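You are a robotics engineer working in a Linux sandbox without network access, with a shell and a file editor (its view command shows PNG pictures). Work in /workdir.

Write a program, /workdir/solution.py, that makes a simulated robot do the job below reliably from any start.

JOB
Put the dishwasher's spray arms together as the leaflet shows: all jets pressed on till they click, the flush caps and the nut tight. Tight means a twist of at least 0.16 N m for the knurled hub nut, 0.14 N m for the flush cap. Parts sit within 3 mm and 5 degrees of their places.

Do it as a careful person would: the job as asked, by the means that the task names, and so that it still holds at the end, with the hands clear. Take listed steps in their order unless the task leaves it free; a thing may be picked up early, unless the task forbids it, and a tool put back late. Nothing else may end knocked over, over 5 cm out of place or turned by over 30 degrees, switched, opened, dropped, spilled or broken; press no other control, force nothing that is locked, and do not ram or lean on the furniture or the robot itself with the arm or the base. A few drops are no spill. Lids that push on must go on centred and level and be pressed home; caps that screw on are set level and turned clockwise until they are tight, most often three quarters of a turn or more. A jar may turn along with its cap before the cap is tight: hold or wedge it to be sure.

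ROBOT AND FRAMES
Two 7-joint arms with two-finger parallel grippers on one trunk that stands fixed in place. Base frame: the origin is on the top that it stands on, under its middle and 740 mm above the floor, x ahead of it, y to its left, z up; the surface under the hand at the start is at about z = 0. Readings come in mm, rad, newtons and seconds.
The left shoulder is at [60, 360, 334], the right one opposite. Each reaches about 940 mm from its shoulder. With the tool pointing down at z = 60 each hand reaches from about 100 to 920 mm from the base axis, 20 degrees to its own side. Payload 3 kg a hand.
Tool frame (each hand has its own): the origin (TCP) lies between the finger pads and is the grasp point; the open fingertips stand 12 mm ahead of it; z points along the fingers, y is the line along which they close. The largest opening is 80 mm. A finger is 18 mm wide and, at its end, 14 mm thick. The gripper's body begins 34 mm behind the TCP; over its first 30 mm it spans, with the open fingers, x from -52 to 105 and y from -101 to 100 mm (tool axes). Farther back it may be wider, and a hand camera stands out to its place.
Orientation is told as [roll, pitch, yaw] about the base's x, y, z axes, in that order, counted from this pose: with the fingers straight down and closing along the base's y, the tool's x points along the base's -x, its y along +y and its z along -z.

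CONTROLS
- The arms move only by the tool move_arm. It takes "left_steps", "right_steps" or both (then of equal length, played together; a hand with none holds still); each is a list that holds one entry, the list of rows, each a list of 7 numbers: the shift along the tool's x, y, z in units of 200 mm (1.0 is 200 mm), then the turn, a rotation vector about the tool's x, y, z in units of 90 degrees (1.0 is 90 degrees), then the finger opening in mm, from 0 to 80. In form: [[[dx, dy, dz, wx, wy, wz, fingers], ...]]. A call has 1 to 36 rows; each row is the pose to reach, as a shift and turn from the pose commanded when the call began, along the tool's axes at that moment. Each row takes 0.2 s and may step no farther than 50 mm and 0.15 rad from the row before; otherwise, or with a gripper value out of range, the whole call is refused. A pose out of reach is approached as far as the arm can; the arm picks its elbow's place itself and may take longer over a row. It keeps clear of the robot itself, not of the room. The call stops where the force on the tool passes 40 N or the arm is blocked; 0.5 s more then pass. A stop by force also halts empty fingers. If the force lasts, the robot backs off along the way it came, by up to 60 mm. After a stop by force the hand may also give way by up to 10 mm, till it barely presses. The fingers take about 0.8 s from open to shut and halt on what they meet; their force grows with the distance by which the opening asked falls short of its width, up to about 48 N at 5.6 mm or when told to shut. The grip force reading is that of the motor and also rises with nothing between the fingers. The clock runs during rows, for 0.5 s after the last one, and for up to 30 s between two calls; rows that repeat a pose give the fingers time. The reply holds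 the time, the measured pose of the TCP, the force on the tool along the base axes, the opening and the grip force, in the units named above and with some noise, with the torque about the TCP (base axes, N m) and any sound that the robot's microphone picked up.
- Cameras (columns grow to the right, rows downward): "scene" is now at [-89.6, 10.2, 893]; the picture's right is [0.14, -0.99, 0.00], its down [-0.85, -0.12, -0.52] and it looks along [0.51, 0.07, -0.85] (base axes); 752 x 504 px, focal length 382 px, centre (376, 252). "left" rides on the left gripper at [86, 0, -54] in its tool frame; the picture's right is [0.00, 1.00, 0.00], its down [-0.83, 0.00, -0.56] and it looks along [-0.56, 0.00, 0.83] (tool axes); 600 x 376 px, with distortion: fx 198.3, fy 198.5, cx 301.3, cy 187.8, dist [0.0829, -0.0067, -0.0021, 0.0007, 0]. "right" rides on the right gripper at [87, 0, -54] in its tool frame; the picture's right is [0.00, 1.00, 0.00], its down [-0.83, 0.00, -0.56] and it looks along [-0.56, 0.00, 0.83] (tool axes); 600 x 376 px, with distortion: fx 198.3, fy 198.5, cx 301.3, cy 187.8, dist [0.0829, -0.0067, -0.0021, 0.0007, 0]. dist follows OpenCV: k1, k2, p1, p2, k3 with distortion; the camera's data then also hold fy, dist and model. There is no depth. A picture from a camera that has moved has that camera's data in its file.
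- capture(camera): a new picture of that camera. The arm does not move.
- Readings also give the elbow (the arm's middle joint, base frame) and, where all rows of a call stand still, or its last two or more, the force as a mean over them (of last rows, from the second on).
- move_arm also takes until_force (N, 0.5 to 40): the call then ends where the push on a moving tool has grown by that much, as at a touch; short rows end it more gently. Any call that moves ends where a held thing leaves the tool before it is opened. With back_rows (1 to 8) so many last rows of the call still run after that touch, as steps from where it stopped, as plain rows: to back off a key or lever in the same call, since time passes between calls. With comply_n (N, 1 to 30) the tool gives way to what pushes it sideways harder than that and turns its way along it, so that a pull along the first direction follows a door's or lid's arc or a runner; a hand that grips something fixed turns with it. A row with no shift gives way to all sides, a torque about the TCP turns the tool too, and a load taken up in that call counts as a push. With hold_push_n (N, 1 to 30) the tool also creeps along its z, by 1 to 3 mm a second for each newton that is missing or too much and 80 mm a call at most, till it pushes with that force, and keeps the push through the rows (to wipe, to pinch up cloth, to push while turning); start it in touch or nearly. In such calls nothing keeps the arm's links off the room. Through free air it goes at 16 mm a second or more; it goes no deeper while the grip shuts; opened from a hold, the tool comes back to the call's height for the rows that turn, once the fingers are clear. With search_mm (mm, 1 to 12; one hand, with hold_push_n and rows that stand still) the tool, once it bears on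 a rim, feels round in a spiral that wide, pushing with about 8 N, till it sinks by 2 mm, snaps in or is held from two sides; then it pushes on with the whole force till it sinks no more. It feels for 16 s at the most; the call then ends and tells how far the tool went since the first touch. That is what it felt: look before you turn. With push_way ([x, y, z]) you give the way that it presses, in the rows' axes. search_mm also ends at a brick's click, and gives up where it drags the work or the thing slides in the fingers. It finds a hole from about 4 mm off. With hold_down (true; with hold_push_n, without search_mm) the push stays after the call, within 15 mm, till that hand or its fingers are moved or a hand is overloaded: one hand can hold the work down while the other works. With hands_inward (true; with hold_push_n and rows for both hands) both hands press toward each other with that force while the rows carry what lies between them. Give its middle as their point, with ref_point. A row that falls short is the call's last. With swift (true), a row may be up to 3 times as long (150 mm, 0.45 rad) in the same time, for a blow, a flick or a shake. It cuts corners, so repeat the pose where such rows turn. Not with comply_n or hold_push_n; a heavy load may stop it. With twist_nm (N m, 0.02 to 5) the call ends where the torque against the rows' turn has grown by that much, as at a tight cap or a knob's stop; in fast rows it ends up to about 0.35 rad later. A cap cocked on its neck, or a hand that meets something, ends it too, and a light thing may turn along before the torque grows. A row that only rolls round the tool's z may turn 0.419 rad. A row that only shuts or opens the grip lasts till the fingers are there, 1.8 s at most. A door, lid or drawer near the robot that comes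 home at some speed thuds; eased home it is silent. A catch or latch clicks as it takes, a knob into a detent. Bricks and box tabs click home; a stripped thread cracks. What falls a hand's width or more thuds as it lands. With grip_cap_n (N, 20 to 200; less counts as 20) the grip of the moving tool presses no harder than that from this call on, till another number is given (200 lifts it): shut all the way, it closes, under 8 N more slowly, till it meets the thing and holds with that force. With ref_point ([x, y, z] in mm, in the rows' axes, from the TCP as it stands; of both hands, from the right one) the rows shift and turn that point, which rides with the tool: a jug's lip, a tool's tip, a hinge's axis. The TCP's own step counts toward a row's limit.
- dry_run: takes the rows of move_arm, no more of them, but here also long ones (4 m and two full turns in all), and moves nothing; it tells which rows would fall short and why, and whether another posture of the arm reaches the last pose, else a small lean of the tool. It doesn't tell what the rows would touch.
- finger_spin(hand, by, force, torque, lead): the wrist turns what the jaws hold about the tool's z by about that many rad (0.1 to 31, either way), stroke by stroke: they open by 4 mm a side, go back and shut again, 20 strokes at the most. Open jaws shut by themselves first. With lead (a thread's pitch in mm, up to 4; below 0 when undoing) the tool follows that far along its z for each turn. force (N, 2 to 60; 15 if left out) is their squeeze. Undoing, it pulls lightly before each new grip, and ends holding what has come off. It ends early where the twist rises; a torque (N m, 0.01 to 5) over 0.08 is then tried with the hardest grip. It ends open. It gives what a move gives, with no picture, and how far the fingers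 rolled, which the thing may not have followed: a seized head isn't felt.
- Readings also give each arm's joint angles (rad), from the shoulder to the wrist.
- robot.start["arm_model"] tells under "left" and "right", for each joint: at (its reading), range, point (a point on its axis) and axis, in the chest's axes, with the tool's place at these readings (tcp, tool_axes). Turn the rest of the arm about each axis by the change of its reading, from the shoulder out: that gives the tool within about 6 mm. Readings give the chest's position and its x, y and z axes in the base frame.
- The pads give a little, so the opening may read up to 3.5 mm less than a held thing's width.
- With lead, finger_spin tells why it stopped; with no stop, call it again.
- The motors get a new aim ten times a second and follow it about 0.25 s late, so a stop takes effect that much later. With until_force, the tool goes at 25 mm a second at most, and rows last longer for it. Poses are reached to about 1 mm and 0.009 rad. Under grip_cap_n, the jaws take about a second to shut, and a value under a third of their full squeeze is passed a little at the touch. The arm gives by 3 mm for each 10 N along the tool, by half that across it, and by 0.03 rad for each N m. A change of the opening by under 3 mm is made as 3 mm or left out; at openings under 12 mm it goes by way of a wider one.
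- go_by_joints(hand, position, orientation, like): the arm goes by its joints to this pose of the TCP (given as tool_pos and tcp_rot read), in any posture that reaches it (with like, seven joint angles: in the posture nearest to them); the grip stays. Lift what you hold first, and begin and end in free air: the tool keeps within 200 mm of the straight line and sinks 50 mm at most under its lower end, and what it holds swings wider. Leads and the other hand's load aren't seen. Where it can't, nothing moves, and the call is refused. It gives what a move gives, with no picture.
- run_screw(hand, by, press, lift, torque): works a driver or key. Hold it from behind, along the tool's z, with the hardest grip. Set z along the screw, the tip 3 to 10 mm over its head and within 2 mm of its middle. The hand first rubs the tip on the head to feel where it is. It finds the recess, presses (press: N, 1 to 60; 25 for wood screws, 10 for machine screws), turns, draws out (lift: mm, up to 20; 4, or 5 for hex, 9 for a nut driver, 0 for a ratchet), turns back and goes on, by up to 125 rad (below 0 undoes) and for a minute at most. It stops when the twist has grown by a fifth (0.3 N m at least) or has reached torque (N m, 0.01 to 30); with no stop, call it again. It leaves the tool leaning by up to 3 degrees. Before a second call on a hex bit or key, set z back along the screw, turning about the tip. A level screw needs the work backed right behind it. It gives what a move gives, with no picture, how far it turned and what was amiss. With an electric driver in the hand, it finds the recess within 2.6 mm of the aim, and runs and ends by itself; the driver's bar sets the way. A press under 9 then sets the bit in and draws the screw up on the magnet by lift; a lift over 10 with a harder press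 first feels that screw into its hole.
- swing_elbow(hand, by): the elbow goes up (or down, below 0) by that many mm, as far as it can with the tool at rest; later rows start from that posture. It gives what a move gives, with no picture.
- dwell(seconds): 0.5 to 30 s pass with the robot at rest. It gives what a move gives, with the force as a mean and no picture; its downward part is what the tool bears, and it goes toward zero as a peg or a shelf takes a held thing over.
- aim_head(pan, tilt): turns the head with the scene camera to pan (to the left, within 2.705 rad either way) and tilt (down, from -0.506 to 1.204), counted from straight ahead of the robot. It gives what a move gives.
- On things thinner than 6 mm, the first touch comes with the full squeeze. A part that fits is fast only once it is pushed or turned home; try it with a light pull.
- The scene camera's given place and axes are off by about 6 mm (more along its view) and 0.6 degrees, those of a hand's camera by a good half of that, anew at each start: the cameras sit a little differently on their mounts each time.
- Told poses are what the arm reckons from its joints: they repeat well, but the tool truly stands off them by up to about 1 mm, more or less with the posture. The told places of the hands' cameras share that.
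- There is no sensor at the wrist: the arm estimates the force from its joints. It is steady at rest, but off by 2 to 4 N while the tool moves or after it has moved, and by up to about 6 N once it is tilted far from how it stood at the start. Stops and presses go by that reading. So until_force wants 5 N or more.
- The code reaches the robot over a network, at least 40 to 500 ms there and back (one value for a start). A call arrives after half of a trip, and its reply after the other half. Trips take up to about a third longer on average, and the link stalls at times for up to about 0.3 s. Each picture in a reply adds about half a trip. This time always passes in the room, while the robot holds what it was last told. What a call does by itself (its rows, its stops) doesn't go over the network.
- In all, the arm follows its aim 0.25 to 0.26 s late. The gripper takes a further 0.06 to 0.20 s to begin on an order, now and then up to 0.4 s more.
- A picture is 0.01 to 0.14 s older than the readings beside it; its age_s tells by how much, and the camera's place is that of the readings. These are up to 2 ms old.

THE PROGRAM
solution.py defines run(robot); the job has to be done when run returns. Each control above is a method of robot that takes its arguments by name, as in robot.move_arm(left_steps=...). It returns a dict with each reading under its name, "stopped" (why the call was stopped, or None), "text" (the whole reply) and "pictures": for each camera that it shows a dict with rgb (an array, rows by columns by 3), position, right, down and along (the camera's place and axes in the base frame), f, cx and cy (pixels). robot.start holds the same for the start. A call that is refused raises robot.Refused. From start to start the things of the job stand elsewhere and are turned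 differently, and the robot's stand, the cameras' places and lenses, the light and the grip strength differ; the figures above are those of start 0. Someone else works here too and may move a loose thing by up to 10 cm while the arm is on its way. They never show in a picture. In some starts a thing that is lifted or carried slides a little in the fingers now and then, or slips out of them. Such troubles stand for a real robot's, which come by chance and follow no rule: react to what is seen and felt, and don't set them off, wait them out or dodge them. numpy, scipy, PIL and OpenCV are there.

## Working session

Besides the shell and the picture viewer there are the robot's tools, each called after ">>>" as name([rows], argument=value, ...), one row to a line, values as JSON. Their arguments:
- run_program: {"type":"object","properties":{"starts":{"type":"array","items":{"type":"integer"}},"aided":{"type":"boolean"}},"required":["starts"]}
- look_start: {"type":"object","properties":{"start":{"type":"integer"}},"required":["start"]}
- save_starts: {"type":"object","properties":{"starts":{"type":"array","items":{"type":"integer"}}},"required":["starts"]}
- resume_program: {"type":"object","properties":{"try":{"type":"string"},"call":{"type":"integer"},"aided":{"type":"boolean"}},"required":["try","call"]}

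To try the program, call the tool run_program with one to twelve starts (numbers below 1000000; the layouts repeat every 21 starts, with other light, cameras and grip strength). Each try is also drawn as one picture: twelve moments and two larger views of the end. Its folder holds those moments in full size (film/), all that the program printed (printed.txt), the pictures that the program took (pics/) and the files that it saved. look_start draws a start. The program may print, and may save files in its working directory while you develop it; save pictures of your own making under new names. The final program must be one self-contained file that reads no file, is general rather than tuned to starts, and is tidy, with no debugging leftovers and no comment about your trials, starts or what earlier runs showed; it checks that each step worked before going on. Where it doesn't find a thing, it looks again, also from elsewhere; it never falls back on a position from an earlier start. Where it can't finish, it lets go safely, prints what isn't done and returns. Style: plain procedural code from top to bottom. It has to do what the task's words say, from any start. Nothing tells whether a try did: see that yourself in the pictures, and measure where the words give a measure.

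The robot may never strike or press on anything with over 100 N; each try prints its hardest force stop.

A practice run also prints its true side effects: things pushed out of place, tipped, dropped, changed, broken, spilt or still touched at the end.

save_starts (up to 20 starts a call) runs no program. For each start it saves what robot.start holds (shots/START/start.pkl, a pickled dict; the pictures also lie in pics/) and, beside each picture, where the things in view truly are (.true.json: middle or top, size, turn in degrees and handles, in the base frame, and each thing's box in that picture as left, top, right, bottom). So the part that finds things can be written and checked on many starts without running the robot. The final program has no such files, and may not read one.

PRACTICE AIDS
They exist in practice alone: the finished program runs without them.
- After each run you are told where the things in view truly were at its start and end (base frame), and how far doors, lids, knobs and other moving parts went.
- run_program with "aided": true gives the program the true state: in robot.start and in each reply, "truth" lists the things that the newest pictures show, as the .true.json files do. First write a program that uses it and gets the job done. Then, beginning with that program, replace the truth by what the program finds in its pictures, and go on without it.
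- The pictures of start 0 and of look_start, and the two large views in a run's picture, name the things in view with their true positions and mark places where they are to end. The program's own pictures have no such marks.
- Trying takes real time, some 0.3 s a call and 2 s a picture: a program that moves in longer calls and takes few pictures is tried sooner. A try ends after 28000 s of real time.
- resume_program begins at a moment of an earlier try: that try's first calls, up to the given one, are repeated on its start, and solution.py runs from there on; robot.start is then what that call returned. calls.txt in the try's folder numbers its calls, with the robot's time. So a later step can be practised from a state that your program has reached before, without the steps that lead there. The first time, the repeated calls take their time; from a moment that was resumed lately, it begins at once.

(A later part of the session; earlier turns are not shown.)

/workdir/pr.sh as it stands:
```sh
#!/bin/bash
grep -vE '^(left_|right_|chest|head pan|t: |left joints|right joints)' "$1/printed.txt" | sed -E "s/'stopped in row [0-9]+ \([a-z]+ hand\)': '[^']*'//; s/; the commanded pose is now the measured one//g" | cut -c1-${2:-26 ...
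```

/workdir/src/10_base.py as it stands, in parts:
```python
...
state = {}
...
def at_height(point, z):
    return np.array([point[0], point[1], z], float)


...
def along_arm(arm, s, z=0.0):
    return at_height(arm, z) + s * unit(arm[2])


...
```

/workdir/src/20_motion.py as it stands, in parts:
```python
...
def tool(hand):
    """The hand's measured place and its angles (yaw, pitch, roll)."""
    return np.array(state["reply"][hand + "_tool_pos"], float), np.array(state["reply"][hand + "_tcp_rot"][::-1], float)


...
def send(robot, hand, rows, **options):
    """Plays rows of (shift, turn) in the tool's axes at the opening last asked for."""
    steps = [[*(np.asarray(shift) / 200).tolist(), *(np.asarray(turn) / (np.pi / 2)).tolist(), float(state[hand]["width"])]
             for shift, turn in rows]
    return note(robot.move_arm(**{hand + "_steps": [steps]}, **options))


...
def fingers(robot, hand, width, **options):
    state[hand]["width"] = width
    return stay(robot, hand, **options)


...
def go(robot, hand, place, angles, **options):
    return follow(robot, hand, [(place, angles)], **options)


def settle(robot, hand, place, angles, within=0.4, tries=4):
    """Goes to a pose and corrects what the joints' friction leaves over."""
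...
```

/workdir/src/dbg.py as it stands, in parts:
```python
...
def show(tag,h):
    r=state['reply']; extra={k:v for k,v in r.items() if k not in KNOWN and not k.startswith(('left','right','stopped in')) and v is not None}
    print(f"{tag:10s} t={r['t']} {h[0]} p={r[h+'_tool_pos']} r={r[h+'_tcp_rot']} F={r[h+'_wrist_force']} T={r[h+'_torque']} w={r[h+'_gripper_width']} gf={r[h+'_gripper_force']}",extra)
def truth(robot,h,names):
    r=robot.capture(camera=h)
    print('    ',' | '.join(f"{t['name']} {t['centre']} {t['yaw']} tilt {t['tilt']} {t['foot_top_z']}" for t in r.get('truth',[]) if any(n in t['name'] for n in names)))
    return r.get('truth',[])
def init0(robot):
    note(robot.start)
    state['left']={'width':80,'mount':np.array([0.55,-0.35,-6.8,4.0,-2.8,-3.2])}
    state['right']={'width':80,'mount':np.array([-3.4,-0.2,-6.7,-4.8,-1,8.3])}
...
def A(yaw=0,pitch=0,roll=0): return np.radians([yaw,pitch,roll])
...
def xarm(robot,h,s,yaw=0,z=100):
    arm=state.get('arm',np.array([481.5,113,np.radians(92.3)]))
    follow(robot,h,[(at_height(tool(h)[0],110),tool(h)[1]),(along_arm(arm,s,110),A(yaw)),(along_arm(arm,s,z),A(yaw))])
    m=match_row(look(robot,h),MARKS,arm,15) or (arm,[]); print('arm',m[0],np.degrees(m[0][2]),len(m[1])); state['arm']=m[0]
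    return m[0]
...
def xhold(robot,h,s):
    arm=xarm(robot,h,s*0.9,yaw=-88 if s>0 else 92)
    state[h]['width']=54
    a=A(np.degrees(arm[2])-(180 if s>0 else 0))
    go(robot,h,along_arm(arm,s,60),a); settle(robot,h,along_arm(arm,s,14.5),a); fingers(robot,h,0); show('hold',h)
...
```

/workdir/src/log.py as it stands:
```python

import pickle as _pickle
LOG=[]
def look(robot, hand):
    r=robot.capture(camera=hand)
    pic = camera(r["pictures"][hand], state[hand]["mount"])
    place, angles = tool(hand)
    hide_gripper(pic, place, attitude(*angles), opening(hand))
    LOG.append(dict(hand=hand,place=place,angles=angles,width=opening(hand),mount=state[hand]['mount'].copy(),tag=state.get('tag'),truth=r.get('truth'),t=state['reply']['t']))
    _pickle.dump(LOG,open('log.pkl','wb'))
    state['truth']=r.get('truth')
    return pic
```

View /workdir/v/a.png

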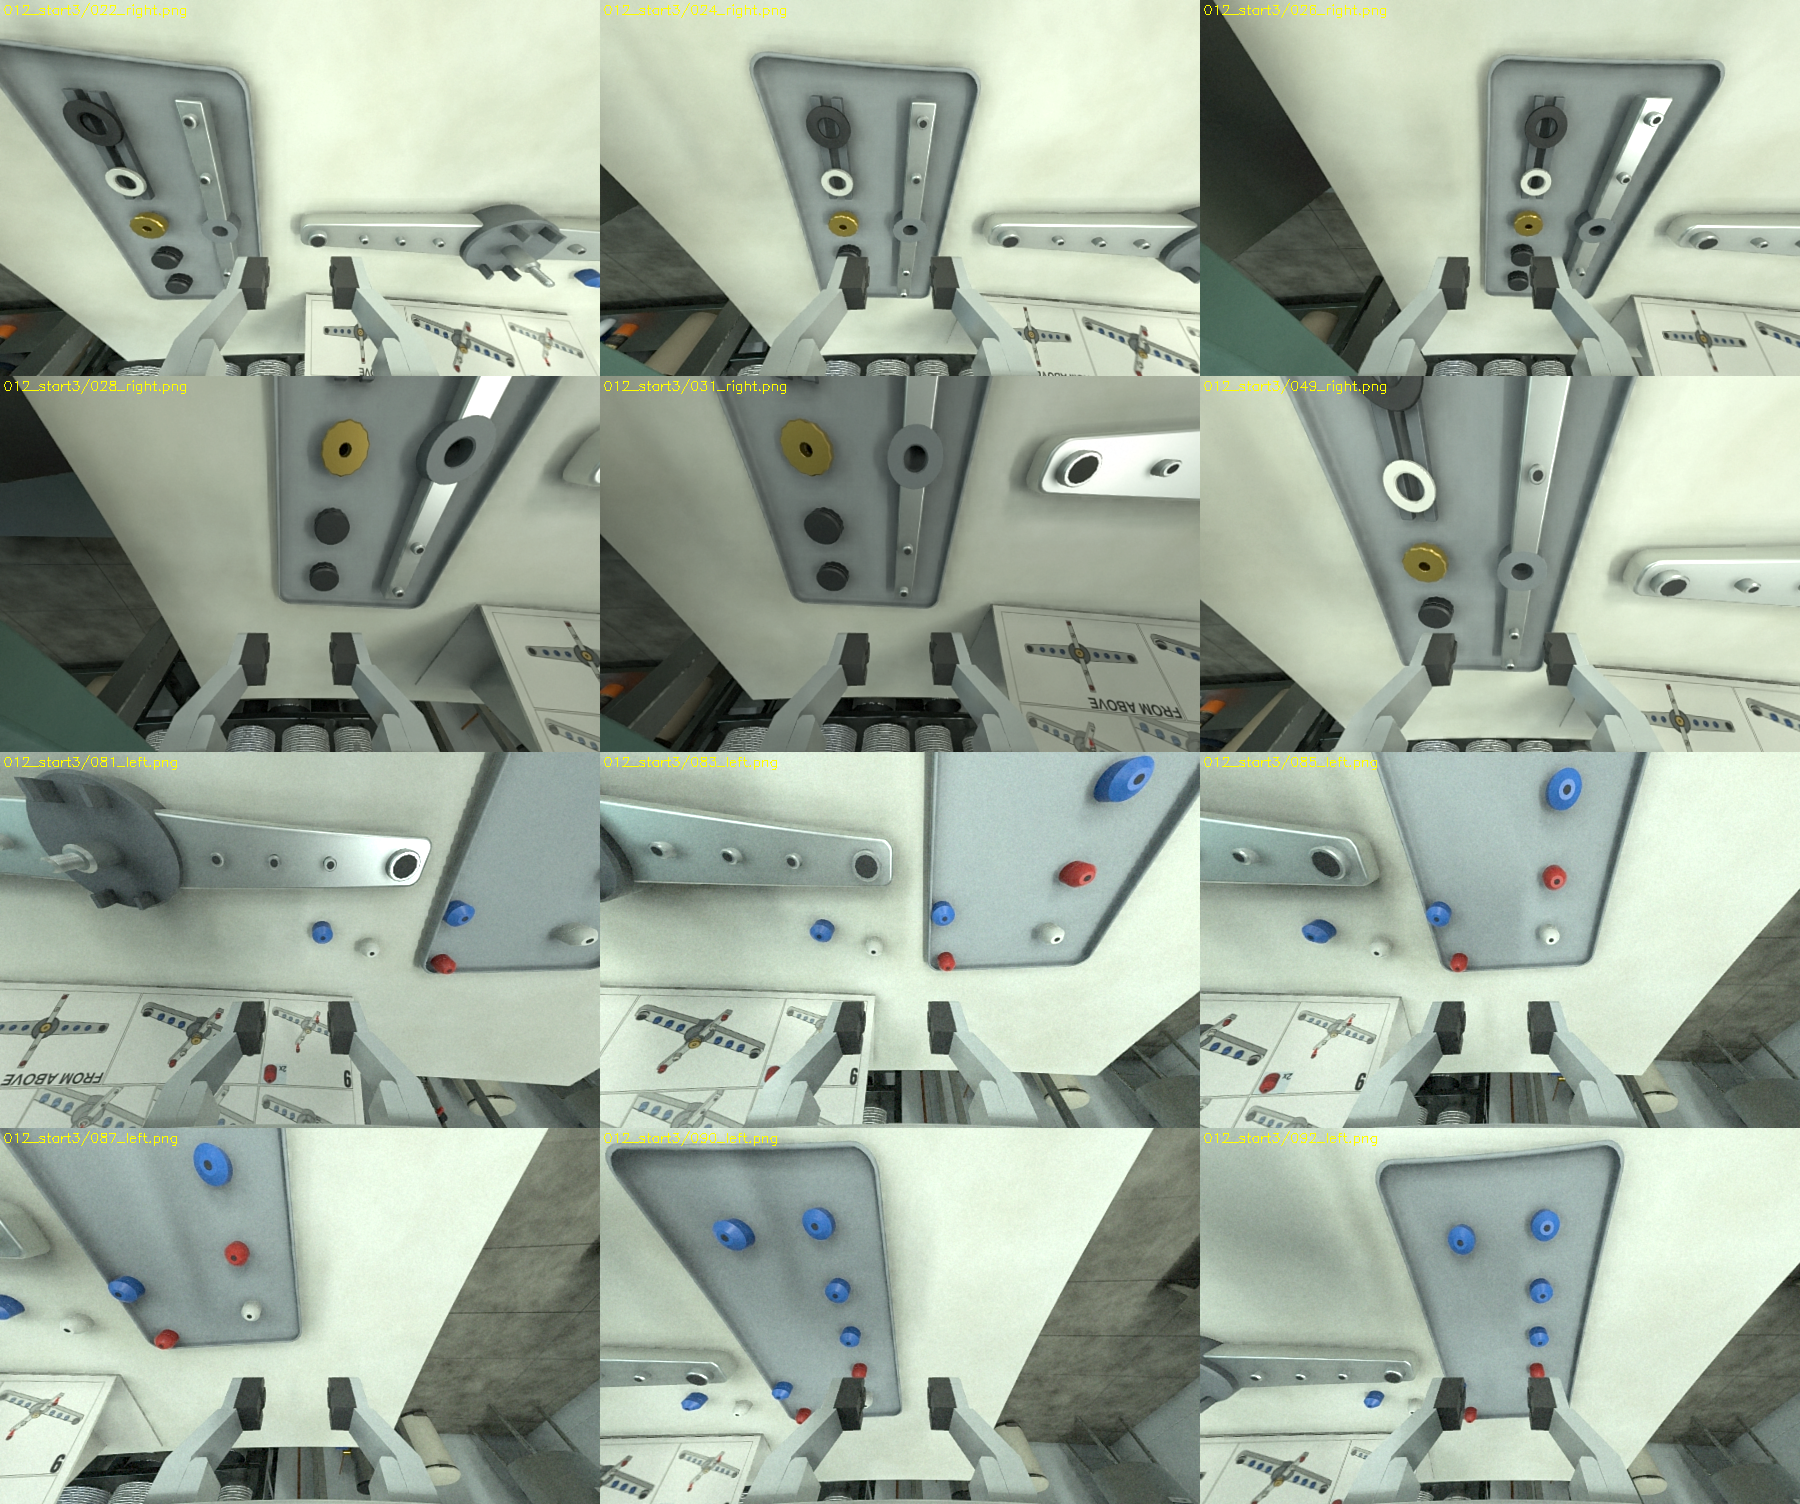

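```bash
cd /workdir; grep -l finger_spin runs/*/solution.py; for r in runs/00[3-9]_start0; do grep -i -E "spin|rolled" $r/printed.txt | cut -c1-420 | head -5; done
cat src/10_base.py src/20_motion.py src/dbg.py src/log.py > solution.py
cat >> solution.py <<'E'
def roll(robot,h,by,per=0.41,**kw):
    n=int(np.ceil(abs(by)/per)); return send(robot,h,[(np.zeros(3),[0,0,by*k/n]) for k in range(1,n+1)],**kw)
def creep(robot,R,name):
    for i in range(22):
        r=roll(robot,R,0.06,per=0.06); show('creep',R)
        if i%2: truth(robot,R,[name,'wash arm'])
        if r.get('heard') or r['stopped']: break
def run(robot):
    init0(robot); R='right'; L='left'
    state['arm']=np.array([482.5,108,np.radians(92.3)])
    go(robot,R,[480,-100,150],A())
    xhold(robot,L,208); truth(robot,L,['wash arm'])
    arm=xarm(robot,R,0,z=110)
    state[R]['width']=44
    settle(robot,R,at_height(arm,53+3+12),A())
    roll(robot,R,-2.6); show('back',R)
    fingers(robot,R,0); show('shut',R)
    roll(robot,R,2.6,twist_nm=0.4); show('stroke',R); truth(robot,R,['nut','wash arm'])
    creep(robot,R,'nut')
    fingers(robot,R,44); show('open',R)
    go(robot,R,at_height(tool(R)[0],120),tool(R)[1])
    go(robot,R,along_arm(arm,-208,120),A(120))
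    settle(robot,R,along_arm(arm,-208,20+3+12),A(120)); show('at cap',R)
    fingers(robot,R,0); show('shut',R)
    roll(robot,R,1.2,twist_nm=0.4); show('stroke',R); truth(robot,R,['cap'])
    creep(robot,R,'cap')
    fingers(robot,R,44); show('open',R); truth(robot,R,['cap'])
    go(robot,R,at_height(tool(R)[0],130),tool(R)[1])
E
```

```text
runs/005_start0/solution.py
runs/006_start0/solution.py
runs/007_start0/solution.py
runs/008_start0/solution.py
spin       t=37.3 r p=[490.9, -95.2, 39.1] r=[-0.007, -0.002, -0.939] F=[1.8, -1.7, -1.1] T=[0.27, 0.34, 0.03] w=48.0 gf=0.0 {'fingers rolled': 2.007, 'strokes': 3}
spin       t=53.0 r p=[490.1, -95.8, 38.2] r=[-0.005, -0.002, -1.887] F=[1.0, 0.2, -0.7] T=[0.11, 0.1, -0.03] w=48.0 gf=0.1 {'fingers rolled': 2.007, 'strokes': 2}
spin       t=76.9 r p=[490.7, -95.0, 37.1] r=[-0.007, -0.002, -1.784] F=[0.7, 0.1, -0.6] T=[0.01, 0.16, 0.03] w=48.0 gf=0.0 {'fingers rolled': 2.007, 'strokes': 2}
spin       t=100.4 r p=[490.9, -95.6, 35.9] r=[-0.011, 0.002, -1.677] F=[2.1, 0.2, 0.2] T=[0.11, 0.24, -0.08] w=48.2 gf=0.0 {'fingers rolled': 2.007, 'strokes': 2}
spin       t=124.0 r p=[490.2, -95.7, 34.9] r=[-0.004, 0.011, -1.576] F=[0.8, -1.5, -0.4] T=[0.21, 0.19, -0.02] w=48.2 gf=0.1 {'fingers rolled': 2.007, 'strokes': 2}
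spin       t=567.5 r p=[482.4, 108.4, 67.1] r=[-0.002, 0.004, 2.381] F=[-0.1, -1.4, 0.7] T=[0.3, 0.06, -0.06] w=50.6 gf=0.0 {'stopped': 'the twist at the wrist rose to the torque asked for', 'fingers rolled': 1.518, 'strokes': 3}
spin       t=617.5 r p=[487.5, -100.7, 35.1] r=[-0.003, -0.01, 0.354] F=[-0.7, -0.7, 0.5] T=[0.02, 0.05, -0.08] w=48.2 gf=0.0 {'stopped': 'the twist at the wrist rose to the torque asked for', 'fingers rolled': 0.559, 'strokes': 2}
spin       t=555.5 r p=[483.4, 106.8, 66.8] r=[-0.002, -0.001, 0.46] F=[-0.1, 1.5, -0.8] T=[-0.11, 0.06, -0.03] w=50.2 gf=0.1 {'stopped': 'the twist at the wrist rose to the torque asked for', 'fingers rolled': 2.88, 'strokes': 3}
spin       t=561.2 r p=[481.5, 108.9, 67.9] r=[0.0, -0.002, -0.845] F=[2.1, -0.7, 0.3] T=[0.06, 0.37, -0.05] w=51.0 gf=0.0 {'fingers rolled': 3.997, 'strokes': 2}
```

>>> resume_program(try="005_start0", call=162, aided=true)

```text
start 0: the program ran to its end; ended at 594 s after 95 calls; force stops 0; side effects: sa wash is still touched; picture: runs/013_start0/film.png
truly, at the start (base frame, mm): wash arm middle [482.0, 114.0, 34.0], turned -88.0 degrees; hub seal middle [365.0, -265.0, 14.0], turned -89.0 degrees; rinse arm middle [476.0, -186.0, 15.0], turned -89.0 degrees; bearing washer middle [419.0, -264.0, 14.0], turned -89.0 degrees; knurled hub nut middle [477.0, -263.0, 11.0], turned -89.0 degrees; blue wash jet middle [338.0, 523.0, 13.0], turned -88.0 degrees; blue wash jet middle [350.0, 369.0, 9.0], turned 54.0 degrees; blue wash jet middle [396.0, 525.0, 13.0], turned -88.0 degrees; blue wash jet middle [502.0, 450.0, 13.0], turned 107.0 degrees; blue wash jet middle [453.0, 527.0, 13.0], turned -88.0 degrees; blue wash jet middle [519.0, 371.0,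 9.0], turned -4.0 degrees; flush cap middle [537.0, -263.0, 11.0], turned -89.0 degrees; flush cap middle [595.0, -262.0, 11.0], turned -89.0 degrees; red rinse jet middle [510.0, 529.0, 13.0], turned -88.0 degrees; white rinse jet middle [584.0, 314.0, 9.0], turned 49.0 degrees; white rinse jet middle [568.0, 531.0, 13.0], turned -88.0 degrees
truly, at the end (base frame, mm): wash arm middle [481.0, 108.0, 34.0], turned -89.0 degrees; hub seal middle [482.0, 108.0, 30.0], turned -90.0 degrees; rinse arm middle [481.0, 108.0, 43.0], turned -88.0 degrees; bearing washer middle [481.0, 109.0, 50.0], turned -90.0 degrees; knurled hub nut middle [481.0, 108.0, 59.0], turned -89.0 degrees; blue wash jet middle [338.0, 523.0, 13.0], turned -88.0 degrees; blue wash jet middle [350.0, 369.0, 9.0], turned 54.0 degrees; blue wash jet middle [396.0, 525.0, 13.0], turned -88.0 degrees; blue wash jet middle [453.0, 527.0, 13.0], turned -88.0 degrees; blue wash jet middle [519.0, 371.0, 9.0], turned -4.0 degrees; flush cap middle [486.0, -100.0, 27.0], turned -90.0 degrees; flush cap middle [596.0, -268.0, 11.0], turned -89.0 degrees; red rinse jet middle [510.0, 529.0, 13.0], turned -88.0 degrees; white rinse jet middle [584.0, 314.0, 9.0], turned 49.0 degrees; white rinse jet middle [568.0, 531.0, 13.0], turned -88.0 degrees; red rinse jet middle [347.0, 456.0, 13.0], turned 53.0 degrees
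.1, -1.1, 3.4] T=[0.12, 0.21, 0.23] w=30.2 gf=47.6 {}
     wash arm [482.0, 108.0, 34.0] -88.0 tilt 0 [0.0, 68.0] | flush cap [488.0, -100.0, 27.0] -90.0 tilt 0 [20.0, 34.0]
creep      t=584.4 r p=[488.0, -99.5, 34.1] r=[-0.001, 0.0, 0.738] F=[-3.4, -0.2, 1.5] T=[0.07, -0.01, 0.53] w=30.4 gf=48.0 {}
creep      t=585.2 r p=[487.8, -99.2, 34.2] r=[0.0, 0.0, 0.684] F=[-1.2, -1.2, 0.5] T=[0.16, 0.06, 0.33] w=30.4 gf=48.4 {}
     wash arm [482.0, 108.0, 34.0] -89.0 tilt 0 [0.0, 68.0] | flush cap [487.0, -100.0, 27.0] -90.0 tilt 0 [20.0, 34.0]
creep      t=586.0 r p=[488.3, -99.5, 34.2] r=[0.0, 0.0, 0.614] F=[-0.7, 2.1, 2.8] T=[0.02, 0.26, 0.4] w=30.8 gf=47.9 {}
creep      t=586.8 r p=[488.2, -99.4, 34.2] r=[0.0, -0.002, 0.558] F=[-1.4, 1.6, 0.0] T=[0.13, 0.01, 0.24] w=30.8 gf=48.1 {}
     wash arm [482.0, 108.0, 34.0] -89.0 tilt 0 [0.0, 68.0] | flush cap [487.0, -100.0, 27.0] -90.0 tilt 0 [20.0, 34.0] | flush cap [596.0, -268.0, 11.0] -89.0 tilt 0 [4.0, 18.0]
creep      t=587.6 r p=[487.9, -99.2, 34.2] r=[0.002, 0.004, 0.492] F=[-0.4, 0.9, 1.4] T=[0.06, -0.02, 0.34] w=30.8 gf=48.0 {}
creep      t=588.4 r p=[488.0, -99.5, 34.2] r=[0.002, 0.003, 0.424] F=[-1.3, -0.2, 0.2] T=[0.03, -0.05, 0.17] w=30.8 gf=47.9 {}
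     wash arm [482.0, 108.0, 34.0] -89.0 tilt 0 [0.0, 68.0] | flush cap [487.0, -100.0, 27.0] -90.0 tilt 0 [20.0, 34.0] | flush cap [596.0, -268.0, 11.0] -89.0 tilt 0 [4.0, 18.0]
creep      t=589.2 r p=[488.0, -99.5, 34.2] r=[0.0, 0.002, 0.365] F=[0.5, 0.0, 0.0] T=[0.05, 0.02, 0.0] w=30.4 gf=48.3 {}
creep      t=590.0 r p=[487.9, -99.5, 34.2] r=[0.0, 0.002, 0.304] F=[1.8, -0.2, 0.8] T=[0.12, 0.27, 0.01] w=30.4 gf=48.1 {}
     wash arm [482.0, 108.0, 34.0] -89.0 tilt 0 [0.0, 68.0] | flush cap [487.0, -100.0, 27.0] -90.0 tilt 0 [20.0, 34.0] | flush cap [596.0, -268.0, 11.0] -89.0 tilt 0 [4.0, 18.0]
creep      t=590.9 r p=[488.1, -99.4, 34.2] r=[0.0, 0.004, 0.251] F=[0.7, 1.0, 2.6] T=[-0.12, -0.09, 0.06] w=30.2 gf=47.5 {}
creep      t=591.6 r p=[488.1, -99.3, 34.2] r=[0.0, 0.003, 0.201] F=[-2.9, -2.9, 3.0] T=[0.22, 0.0, 0.58] w=30.4 gf=47.5 {}
     wash arm [481.0, 108.0, 34.0] -89.0 tilt 0 [0.0, 68.0] | flush cap [486.0, -100.0, 27.0] -90.0 tilt 0 [20.0, 34.0] | flush cap [596.0, -268.0, 11.0] -89.0 tilt 0 [4.0, 18.0]
open       t=592.7 r p=[488.4, -99.3, 34.3] r=[0.0, 0.004, 0.18] F=[0.3, -0.7, 0.9] T=[0.05, 0.16, 0.04] w=44.2 gf=0.1 {}
     flush cap [486.0, -100.0, 27.0] -90.0 tilt 0 [20.0, 34.0] | flush cap [596.0, -268.0, 11.0] -89.0 tilt 0 [4.0, 18.0]
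```

```bash
cd /workdir; ./pr.sh runs/013_start0 200
```

```text
arm [481.99 107.42   1.6 ] 91.84704454192972 4
hold       t=533.8 l p=[475.3, 315.1, 14.3] r=[0.002, 0.002, -1.538] F=[-3.2, 0.0, 7.3] T=[-0.26, 0.38, -0.04] w=38.4 gf=48.2 {}
     wash arm [483.0, 108.0, 34.0] -88.0 tilt 0 [0.0, 68.0]
arm [482.35 107.98   1.61] 91.9598268429747 6
back       t=540.4 r p=[481.9, 108.0, 68.2] r=[-0.001, 0.004, 2.606] F=[-0.5, -1.1, 0.4] T=[0.03, -0.08, -0.11] w=43.8 gf=0.1 {}
shut       t=541.8 r p=[481.9, 107.9, 68.4] r=[-0.002, 0.002, 2.604] F=[2.0, 1.3, 1.5] T=[0.06, 0.17, -0.09] w=32.4 gf=47.7 {}
stroke     t=543.7 r p=[482.8, 107.8, 68.2] r=[0.0, -0.002, 0.681] F=[0.2, 1.2, 0.1] T=[-0.18, 0.03, -0.31] w=33.2 gf=45.6 {'stopped': 'stopped in row 7 (right hand): the torque grew by the amount ask
     wash arm [483.0, 108.0, 34.0] -88.0 tilt 0 [0.0, 68.0] | knurled hub nut [483.0, 108.0, 59.0] -76.0 tilt 0 [52.0, 66.0]
creep      t=544.5 r p=[482.6, 107.9, 68.2] r=[0.0, -0.002, 0.63] F=[-0.6, 0.5, 0.5] T=[-0.13, 0.15, 0.11] w=33.0 gf=46.4 {}
creep      t=545.3 r p=[482.5, 107.9, 68.2] r=[0.0, -0.002, 0.571] F=[-1.3, 1.3, 1.3] T=[-0.09, 0.14, 0.11] w=32.8 gf=44.6 {}
     wash arm [483.0, 108.0, 34.0] -88.0 tilt 0 [0.0, 68.0] | knurled hub nut [483.0, 108.0, 59.0] -78.0 tilt 0 [52.0, 66.0]
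creep      t=546.1 r p=[482.4, 107.8, 68.2] r=[0.0, -0.002, 0.506] F=[-0.1, -2.3, 1.2] T=[0.13, 0.1, -0.06] w=32.4 gf=43.8 {}
creep      t=546.9 r p=[482.2, 107.7, 68.0] r=[0.0, -0.002, 0.455] F=[-0.6, -0.3, -0.6] T=[0.0, 0.06, 0.07] w=32.4 gf=43.5 {}
     wash arm [483.0, 108.0, 34.0] -88.0 tilt 0 [0.0, 68.0] | knurled hub nut [483.0, 108.0, 59.0] -80.0 tilt 0 [52.0, 66.0]
creep      t=547.7 r p=[482.2, 107.7, 68.0] r=[0.0, -0.002, 0.396] F=[-1.5, 0.4, 1.0] T=[0.1, 0.23, 0.17] w=32.4 gf=43.4 {}
creep      t=548.5 r p=[482.0, 107.7, 68.0] r=[0.0, -0.002, 0.335] F=[0.2, -0.8, -0.8] T=[0.1, -0.02, 0.2] w=32.4 gf=42.4 {}
     wash arm [483.0, 108.0, 34.0] -88.0 tilt 0 [0.0, 68.0] | knurled hub nut [483.0, 108.0, 59.0] -86.0 tilt 0 [52.0, 66.0]
creep      t=549.3 r p=[481.9, 107.8, 67.9] r=[0.0, -0.003, 0.277] F=[0.3, -1.3, 1.4] T=[0.08, 0.14, 0.16] w=32.4 gf=43.7 {}
creep      t=550.1 r p=[481.8, 107.9, 67.9] r=[0.0, -0.002, 0.225] F=[-1.4, -1.0, 0.4] T=[0.13, 0.16, 0.56] w=32.4 gf=44.3 {}
     wash arm [482.0, 108.0, 34.0] -88.0 tilt 0 [0.0, 68.0] | knurled hub nut [482.0, 108.0, 59.0] -89.0 tilt 0 [52.0, 66.0]
creep      t=550.9 r p=[481.9, 107.9, 67.9] r=[0.0, -0.002, 0.162] F=[-0.6, -2.0, 2.4] T=[0.2, 0.23, 0.54] w=32.8 gf=45.3 {}
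creep      t=551.6 r p=[481.8, 107.9, 68.0] r=[0.0, -0.002, 0.103] F=[0.5, -0.5, 2.4] T=[0.17, 0.18, 0.52] w=33.0 gf=46.3 {}
     wash arm [481.0, 108.0, 34.0] -89.0 tilt 0 [0.0, 68.0] | knurled hub nut [481.0, 108.0, 59.0] -89.0 tilt 0 [52.0, 66.0]
creep      t=552.5 r p=[482.7, 108.0, 68.0] r=[0.0, 0.0, 0.037] F=[0.3, -1.0, 1.3] T=[0.04, 0.37, 0.28] w=33.2 gf=47.0 {}
creep      t=553.2 r p=[482.7, 107.9, 68.0] r=[0.0, 0.0, -0.028] F=[0.8, -1.7, 1.5] T=[0.13, 0.29, 0.21] w=33.2 gf=46.6 {}
     wash arm [481.0, 108.0, 34.0] -89.0 tilt 0 [0.0, 68.0] | knurled hub nut [481.0, 108.0, 59.0] -89.0 tilt 0 [52.0, 66.0]
creep      t=554.1 r p=[482.6, 107.8, 68.0] r=[0.0, -0.002, -0.085] F=[1.1, 0.1, 0.1] T=[-0.02, 0.28, 0.16] w=33.0 gf=46.2 {}
creep      t=554.8 r p=[482.7, 107.7, 68.0] r=[0.0, -0.002, -0.152] F=[-0.4, -0.2, 1.5] T=[0.04, 0.16, -0.06] w=32.8 gf=44.6 {}
     wash arm [481.0, 108.0, 34.0] -89.0 tilt 0 [0.0, 68.0] | knurled hub nut [481.0, 108.0, 59.0] -89.0 tilt 0 [52.0, 66.0]
creep      t=555.6 r p=[482.6, 107.6, 68.0] r=[0.0, -0.002, -0.213] F=[-0.1, -1.1, -0.2] T=[0.01, 0.21, -0.14] w=32.4 gf=43.8 {}
creep      t=556.6 r p=[482.6, 107.6, 68.0] r=[0.0, -0.002, -0.26] F=[2.1, -0.8, -0.6] T=[0.11, 0.22, 0.24] w=32.4 gf=42.8 {}
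     wash arm [481.0, 108.0, 34.0] -89.0 tilt 0 [0.0, 68.0] | knurled hub nut [481.0, 108.0, 59.0] -89.0 tilt 0 [52.0, 66.0]
creep      t=557.5 r p=[482.3, 107.5, 68.0] r=[0.0, -0.002, -0.312] F=[0.4, -0.8, 1.3] T=[0.17, -0.01, 0.52] w=32.4 gf=43.6 {}
creep      t=558.2 r p=[482.0, 107.4, 68.0] r=[0.0, -0.002, -0.377] F=[1.1, -1.7, 0.5] T=[0.17, 0.11, 0.48] w=32.8 gf=45.6 {}
     wash arm [481.0, 108.0, 34.0] -89.0 tilt 0 [0.0, 68.0] | knurled hub nut [481.0, 108.0, 59.0] -90.0 tilt 0 [52.0, 66.0]
creep      t=559.0 r p=[482.0, 107.2, 68.0] r=[0.0, -0.003, -0.44] F=[0.6, -2.8, 2.0] T=[0.09, 0.14, 0.36] w=33.2 gf=46.7 {}
creep      t=559.8 r p=[481.9, 107.3, 68.0] r=[0.0, -0.004, -0.504] F=[0.3, -4.2, -1.1] T=[0.14, -0.03, 0.22] w=33.2 gf=47.1 {}
     wash arm [480.0, 108.0, 34.0] -89.0 tilt 0 [0.0, 68.0] | knurled hub nut [480.0, 108.0, 59.0] -90.0 tilt 0 [52.0, 66.0]
creep      t=560.6 r p=[482.2, 107.2, 67.9] r=[0.0, -0.002, -0.567] F=[0.0, -4.8, 1.2] T=[-0.01, 0.18, 0.34] w=33.2 gf=47.0 {}
creep      t=561.4 r p=[482.0, 107.2, 67.9] r=[0.0, -0.002, -0.626] F=[0.0, -4.2, 0.4] T=[0.11, 0.27, 0.08] w=33.0 gf=46.2 {}
     wash arm [480.0, 109.0, 34.0] -89.0 tilt 0 [0.0, 68.0] | knurled hub nut [480.0, 109.0, 59.0] -90.0 tilt 0 [52.0, 66.0]
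open       t=562.4 r p=[481.9, 108.4, 68.0] r=[0.0, -0.002, -0.63] F=[-0.7, -0.5, 0.3] T=[0.17, -0.02, -0.08] w=44.0 gf=0.1 {}
at cap     t=571.1 r p=[489.8, -100.2, 34.4] r=[0.005, 0.002, 2.093] F=[3.0, 0.2, 0.9] T=[0.16, 0.35, -0.04] w=44.0 gf=0.2 {}
shut       t=572.6 r p=[489.4, -100.3, 34.3] r=[0.007, 0.002, 2.091] F=[3.9, -2.5, 1.3] T=[0.08, 0.4, -0.14] w=30.8 gf=48.2 {}
stroke     t=573.7 r p=[489.0, -99.7, 34.4] r=[0.002, 0.0, 1.494] F=[-0.4, -0.7, 3.2] T=[0.02, 0.25, -0.08] w=30.2 gf=47.5 {'stopped': 'stopped in row 3 (right hand): the torque grew by the amount ask
     flush cap [489.0, -100.0, 27.0] -78.0 tilt 0 [20.0, 34.0]
creep      t=574.6 r p=[488.1, -99.6, 34.3] r=[0.002, 0.002, 1.447] F=[0.2, -2.5, 0.8] T=[0.36, 0.28, 0.19] w=30.2 gf=47.9 {}
creep      t=575.4 r p=[488.0, -99.5, 34.3] r=[0.0, 0.0, 1.387] F=[1.5, -3.5, 0.4] T=[0.36, 0.31, 0.14] w=30.2 gf=47.4 {}
     wash arm [482.0, 108.0, 34.0] -88.0 tilt 0 [0.0, 68.0] | flush cap [488.0, -100.0, 27.0] -84.0 tilt 0 [20.0, 34.0]
creep      t=576.2 r p=[488.3, -99.5, 34.2] r=[0.002, 0.002, 1.33] F=[-0.7, -0.3, 3.6] T=[0.05, 0.09, 0.11] w=30.2 gf=47.9 {}
creep      t=576.9 r p=[488.0, -99.4, 34.2] r=[0.001, 0.002, 1.278] F=[-1.8, -1.1, 2.5] T=[0.13, -0.03, 0.43] w=30.2 gf=48.2 {}
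     wash arm [482.0, 108.0, 34.0] -88.0 tilt 0 [0.0, 68.0] | flush cap [488.0, -100.0, 27.0] -90.0 tilt 0 [20.0, 34.0]
creep      t=577.8 r p=[488.0, -98.8, 34.3] r=[0.002, 0.0, 1.225] F=[0.5, 1.7, 1.6] T=[0.08, 0.27, 0.68] w=30.4 gf=48.1 {}
creep      t=578.5 r p=[488.2, -100.0, 34.3] r=[0.002, -0.002, 1.157] F=[-0.7, 0.2, 0.1] T=[0.13, -0.04, 0.26] w=30.8 gf=48.0 {}
     wash arm [482.0, 108.0, 34.0] -88.0 tilt 0 [0.0, 68.0] | flush cap [488.0, -100.0, 27.0] -90.0 tilt 0 [20.0, 34.0]
creep      t=579.4 r p=[488.0, -99.9, 34.3] r=[0.0, -0.002, 1.099] F=[0.5, 0.7, 2.0] T=[-0.06, 0.3, 0.3] w=30.8 gf=47.8 {}
creep      t=580.2 r p=[488.0, -99.6, 34.3] r=[0.0, -0.002, 1.033] F=[-2.7, -0.1, 0.0] T=[-0.02, 0.08, 0.32] w=30.8 gf=48.4 {}
     wash arm [482.0, 108.0, 34.0] -88.0 tilt 0 [0.0, 68.0] | flush cap [488.0, -100.0, 27.0] -90.0 tilt 0 [20.0, 34.0]
creep      t=581.3 r p=[488.3, -99.4, 34.1] r=[0.002, 0.002, 0.967] F=[-0.4, -0.6, 1.1] T=[0.14, 0.11, 0.06] w=30.8 gf=48.2 {}
creep      t=582.0 r p=[488.2, -99.5, 34.1] r=[0.002, 0.0, 0.909] F=[0.9, 1.5, 1.0] T=[-0.03, 0.05, 0.02] w=30.6 gf=48.2 {}
     wash arm [482.0, 108.0, 34.0] -88.0 tilt 0 [0.0, 68.0] | flush cap [488.0, -100.0, 27.0] -90.0 tilt 0 [20.0, 34.0]
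creep      t=582.8 r p=[488.2, -99.5, 34.1] r=[0.0, 0.0, 0.843] F=[1.2, -1.6, -0.5] T=[0.2, 0.29, -0.07] w=30.4 gf=48.3 {}
creep      t=583.6 r p=[488.0, -99.3, 34.1] r=[0.0, 0.0, 0.789] F=[-0.1, -1.1, 3.4] T=[0.12, 0.21, 0.23] w=30.2 gf=47.6 {}
     wash arm [482.0, 108.0, 34.0] -88.0 tilt 0 [0.0, 68.0] | flush cap [488.0, -100.0, 27.0] -90.0 tilt 0 [20.0, 34.0]
creep      t=584.4 r p=[488.0, -99.5, 34.1] r=[-0.001, 0.0, 0.738] F=[-3.4, -0.2, 1.5] T=[0.07, -0.01, 0.53] w=30.4 gf=48.0 {}
creep      t=585.2 r p=[487.8, -99.2, 34.2] r=[0.0, 0.0, 0.684] F=[-1.2, -1.2, 0.5] T=[0.16, 0.06, 0.33] w=30.4 gf=48.4 {}
     wash arm [482.0, 108.0, 34.0] -89.0 tilt 0 [0.0, 68.0] | flush cap [487.0, -100.0, 27.0] -90.0 tilt 0 [20.0, 34.0]
creep      t=586.0 r p=[488.3, -99.5, 34.2] r=[0.0, 0.0, 0.614] F=[-0.7, 2.1, 2.8] T=[0.02, 0.26, 0.4] w=30.8 gf=47.9 {}
creep      t=586.8 r p=[488.2, -99.4, 34.2] r=[0.0, -0.002, 0.558] F=[-1.4, 1.6, 0.0] T=[0.13, 0.01, 0.24] w=30.8 gf=48.1 {}
     wash arm [482.0, 108.0, 34.0] -89.0 tilt 0 [0.0, 68.0] | flush cap [487.0, -100.0, 27.0] -90.0 tilt 0 [20.0, 34.0] | flush cap [596.0, -268.0, 11.0] -89.0 tilt 0 [4.0, 18.0]
creep      t=587.6 r p=[487.9, -99.2, 34.2] r=[0.002, 0.004, 0.492] F=[-0.4, 0.9, 1.4] T=[0.06, -0.02, 0.34] w=30.8 gf=48.0 {}
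creep      t=588.4 r p=[488.0, -99.5, 34.2] r=[0.002, 0.003, 0.424] F=[-1.3, -0.2, 0.2] T=[0.03, -0.05, 0.17] w=30.8 gf=47.9 {}
     wash arm [482.0, 108.0, 34.0] -89.0 tilt 0 [0.0, 68.0] | flush cap [487.0, -100.0, 27.0] -90.0 tilt 0 [20.0, 34.0] | flush cap [596.0, -268.0, 11.0] -89.0 tilt 0 [4.0, 18.0]
creep      t=589.2 r p=[488.0, -99.5, 34.2] r=[0.0, 0.002, 0.365] F=[0.5, 0.0, 0.0] T=[0.05, 0.02, 0.0] w=30.4 gf=48.3 {}
creep      t=590.0 r p=[487.9, -99.5, 34.2] r=[0.0, 0.002, 0.304] F=[1.8, -0.2, 0.8] T=[0.12, 0.27, 0.01] w=30.4 gf=48.1 {}
     wash arm [482.0, 108.0, 34.0] -89.0 tilt 0 [0.0, 68.0] | flush cap [487.0, -100.0, 27.0] -90.0 tilt 0 [20.0, 34.0] | flush cap [596.0, -268.0, 11.0] -89.0 tilt 0 [4.0, 18.0]
creep      t=590.9 r p=[488.1, -99.4, 34.2] r=[0.0, 0.004, 0.251] F=[0.7, 1.0, 2.6] T=[-0.12, -0.09, 0.06] w=30.2 gf=47.5 {}
creep      t=591.6 r p=[488.1, -99.3, 34.2] r=[0.0, 0.003, 0.201] F=[-2.9, -2.9, 3.0] T=[0.22, 0.0, 0.58] w=30.4 gf=47.5 {}
     wash arm [481.0, 108.0, 34.0] -89.0 tilt 0 [0.0, 68.0] | flush cap [486.0, -100.0, 27.0] -90.0 tilt 0 [20.0, 34.0] | flush cap [596.0, -268.0, 11.0] -89.0 tilt 0 [4.0, 18.0]
open       t=592.7 r p=[488.4, -99.3, 34.3] r=[0.0, 0.004, 0.18] F=[0.3, -0.7, 0.9] T=[0.05, 0.16, 0.04] w=44.2 gf=0.1 {}
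     flush cap [486.0, -100.0, 27.0] -90.0 tilt 0 [20.0, 34.0] | flush cap [596.0, -268.0, 11.0] -89.0 tilt 0 [4.0, 18.0]
```

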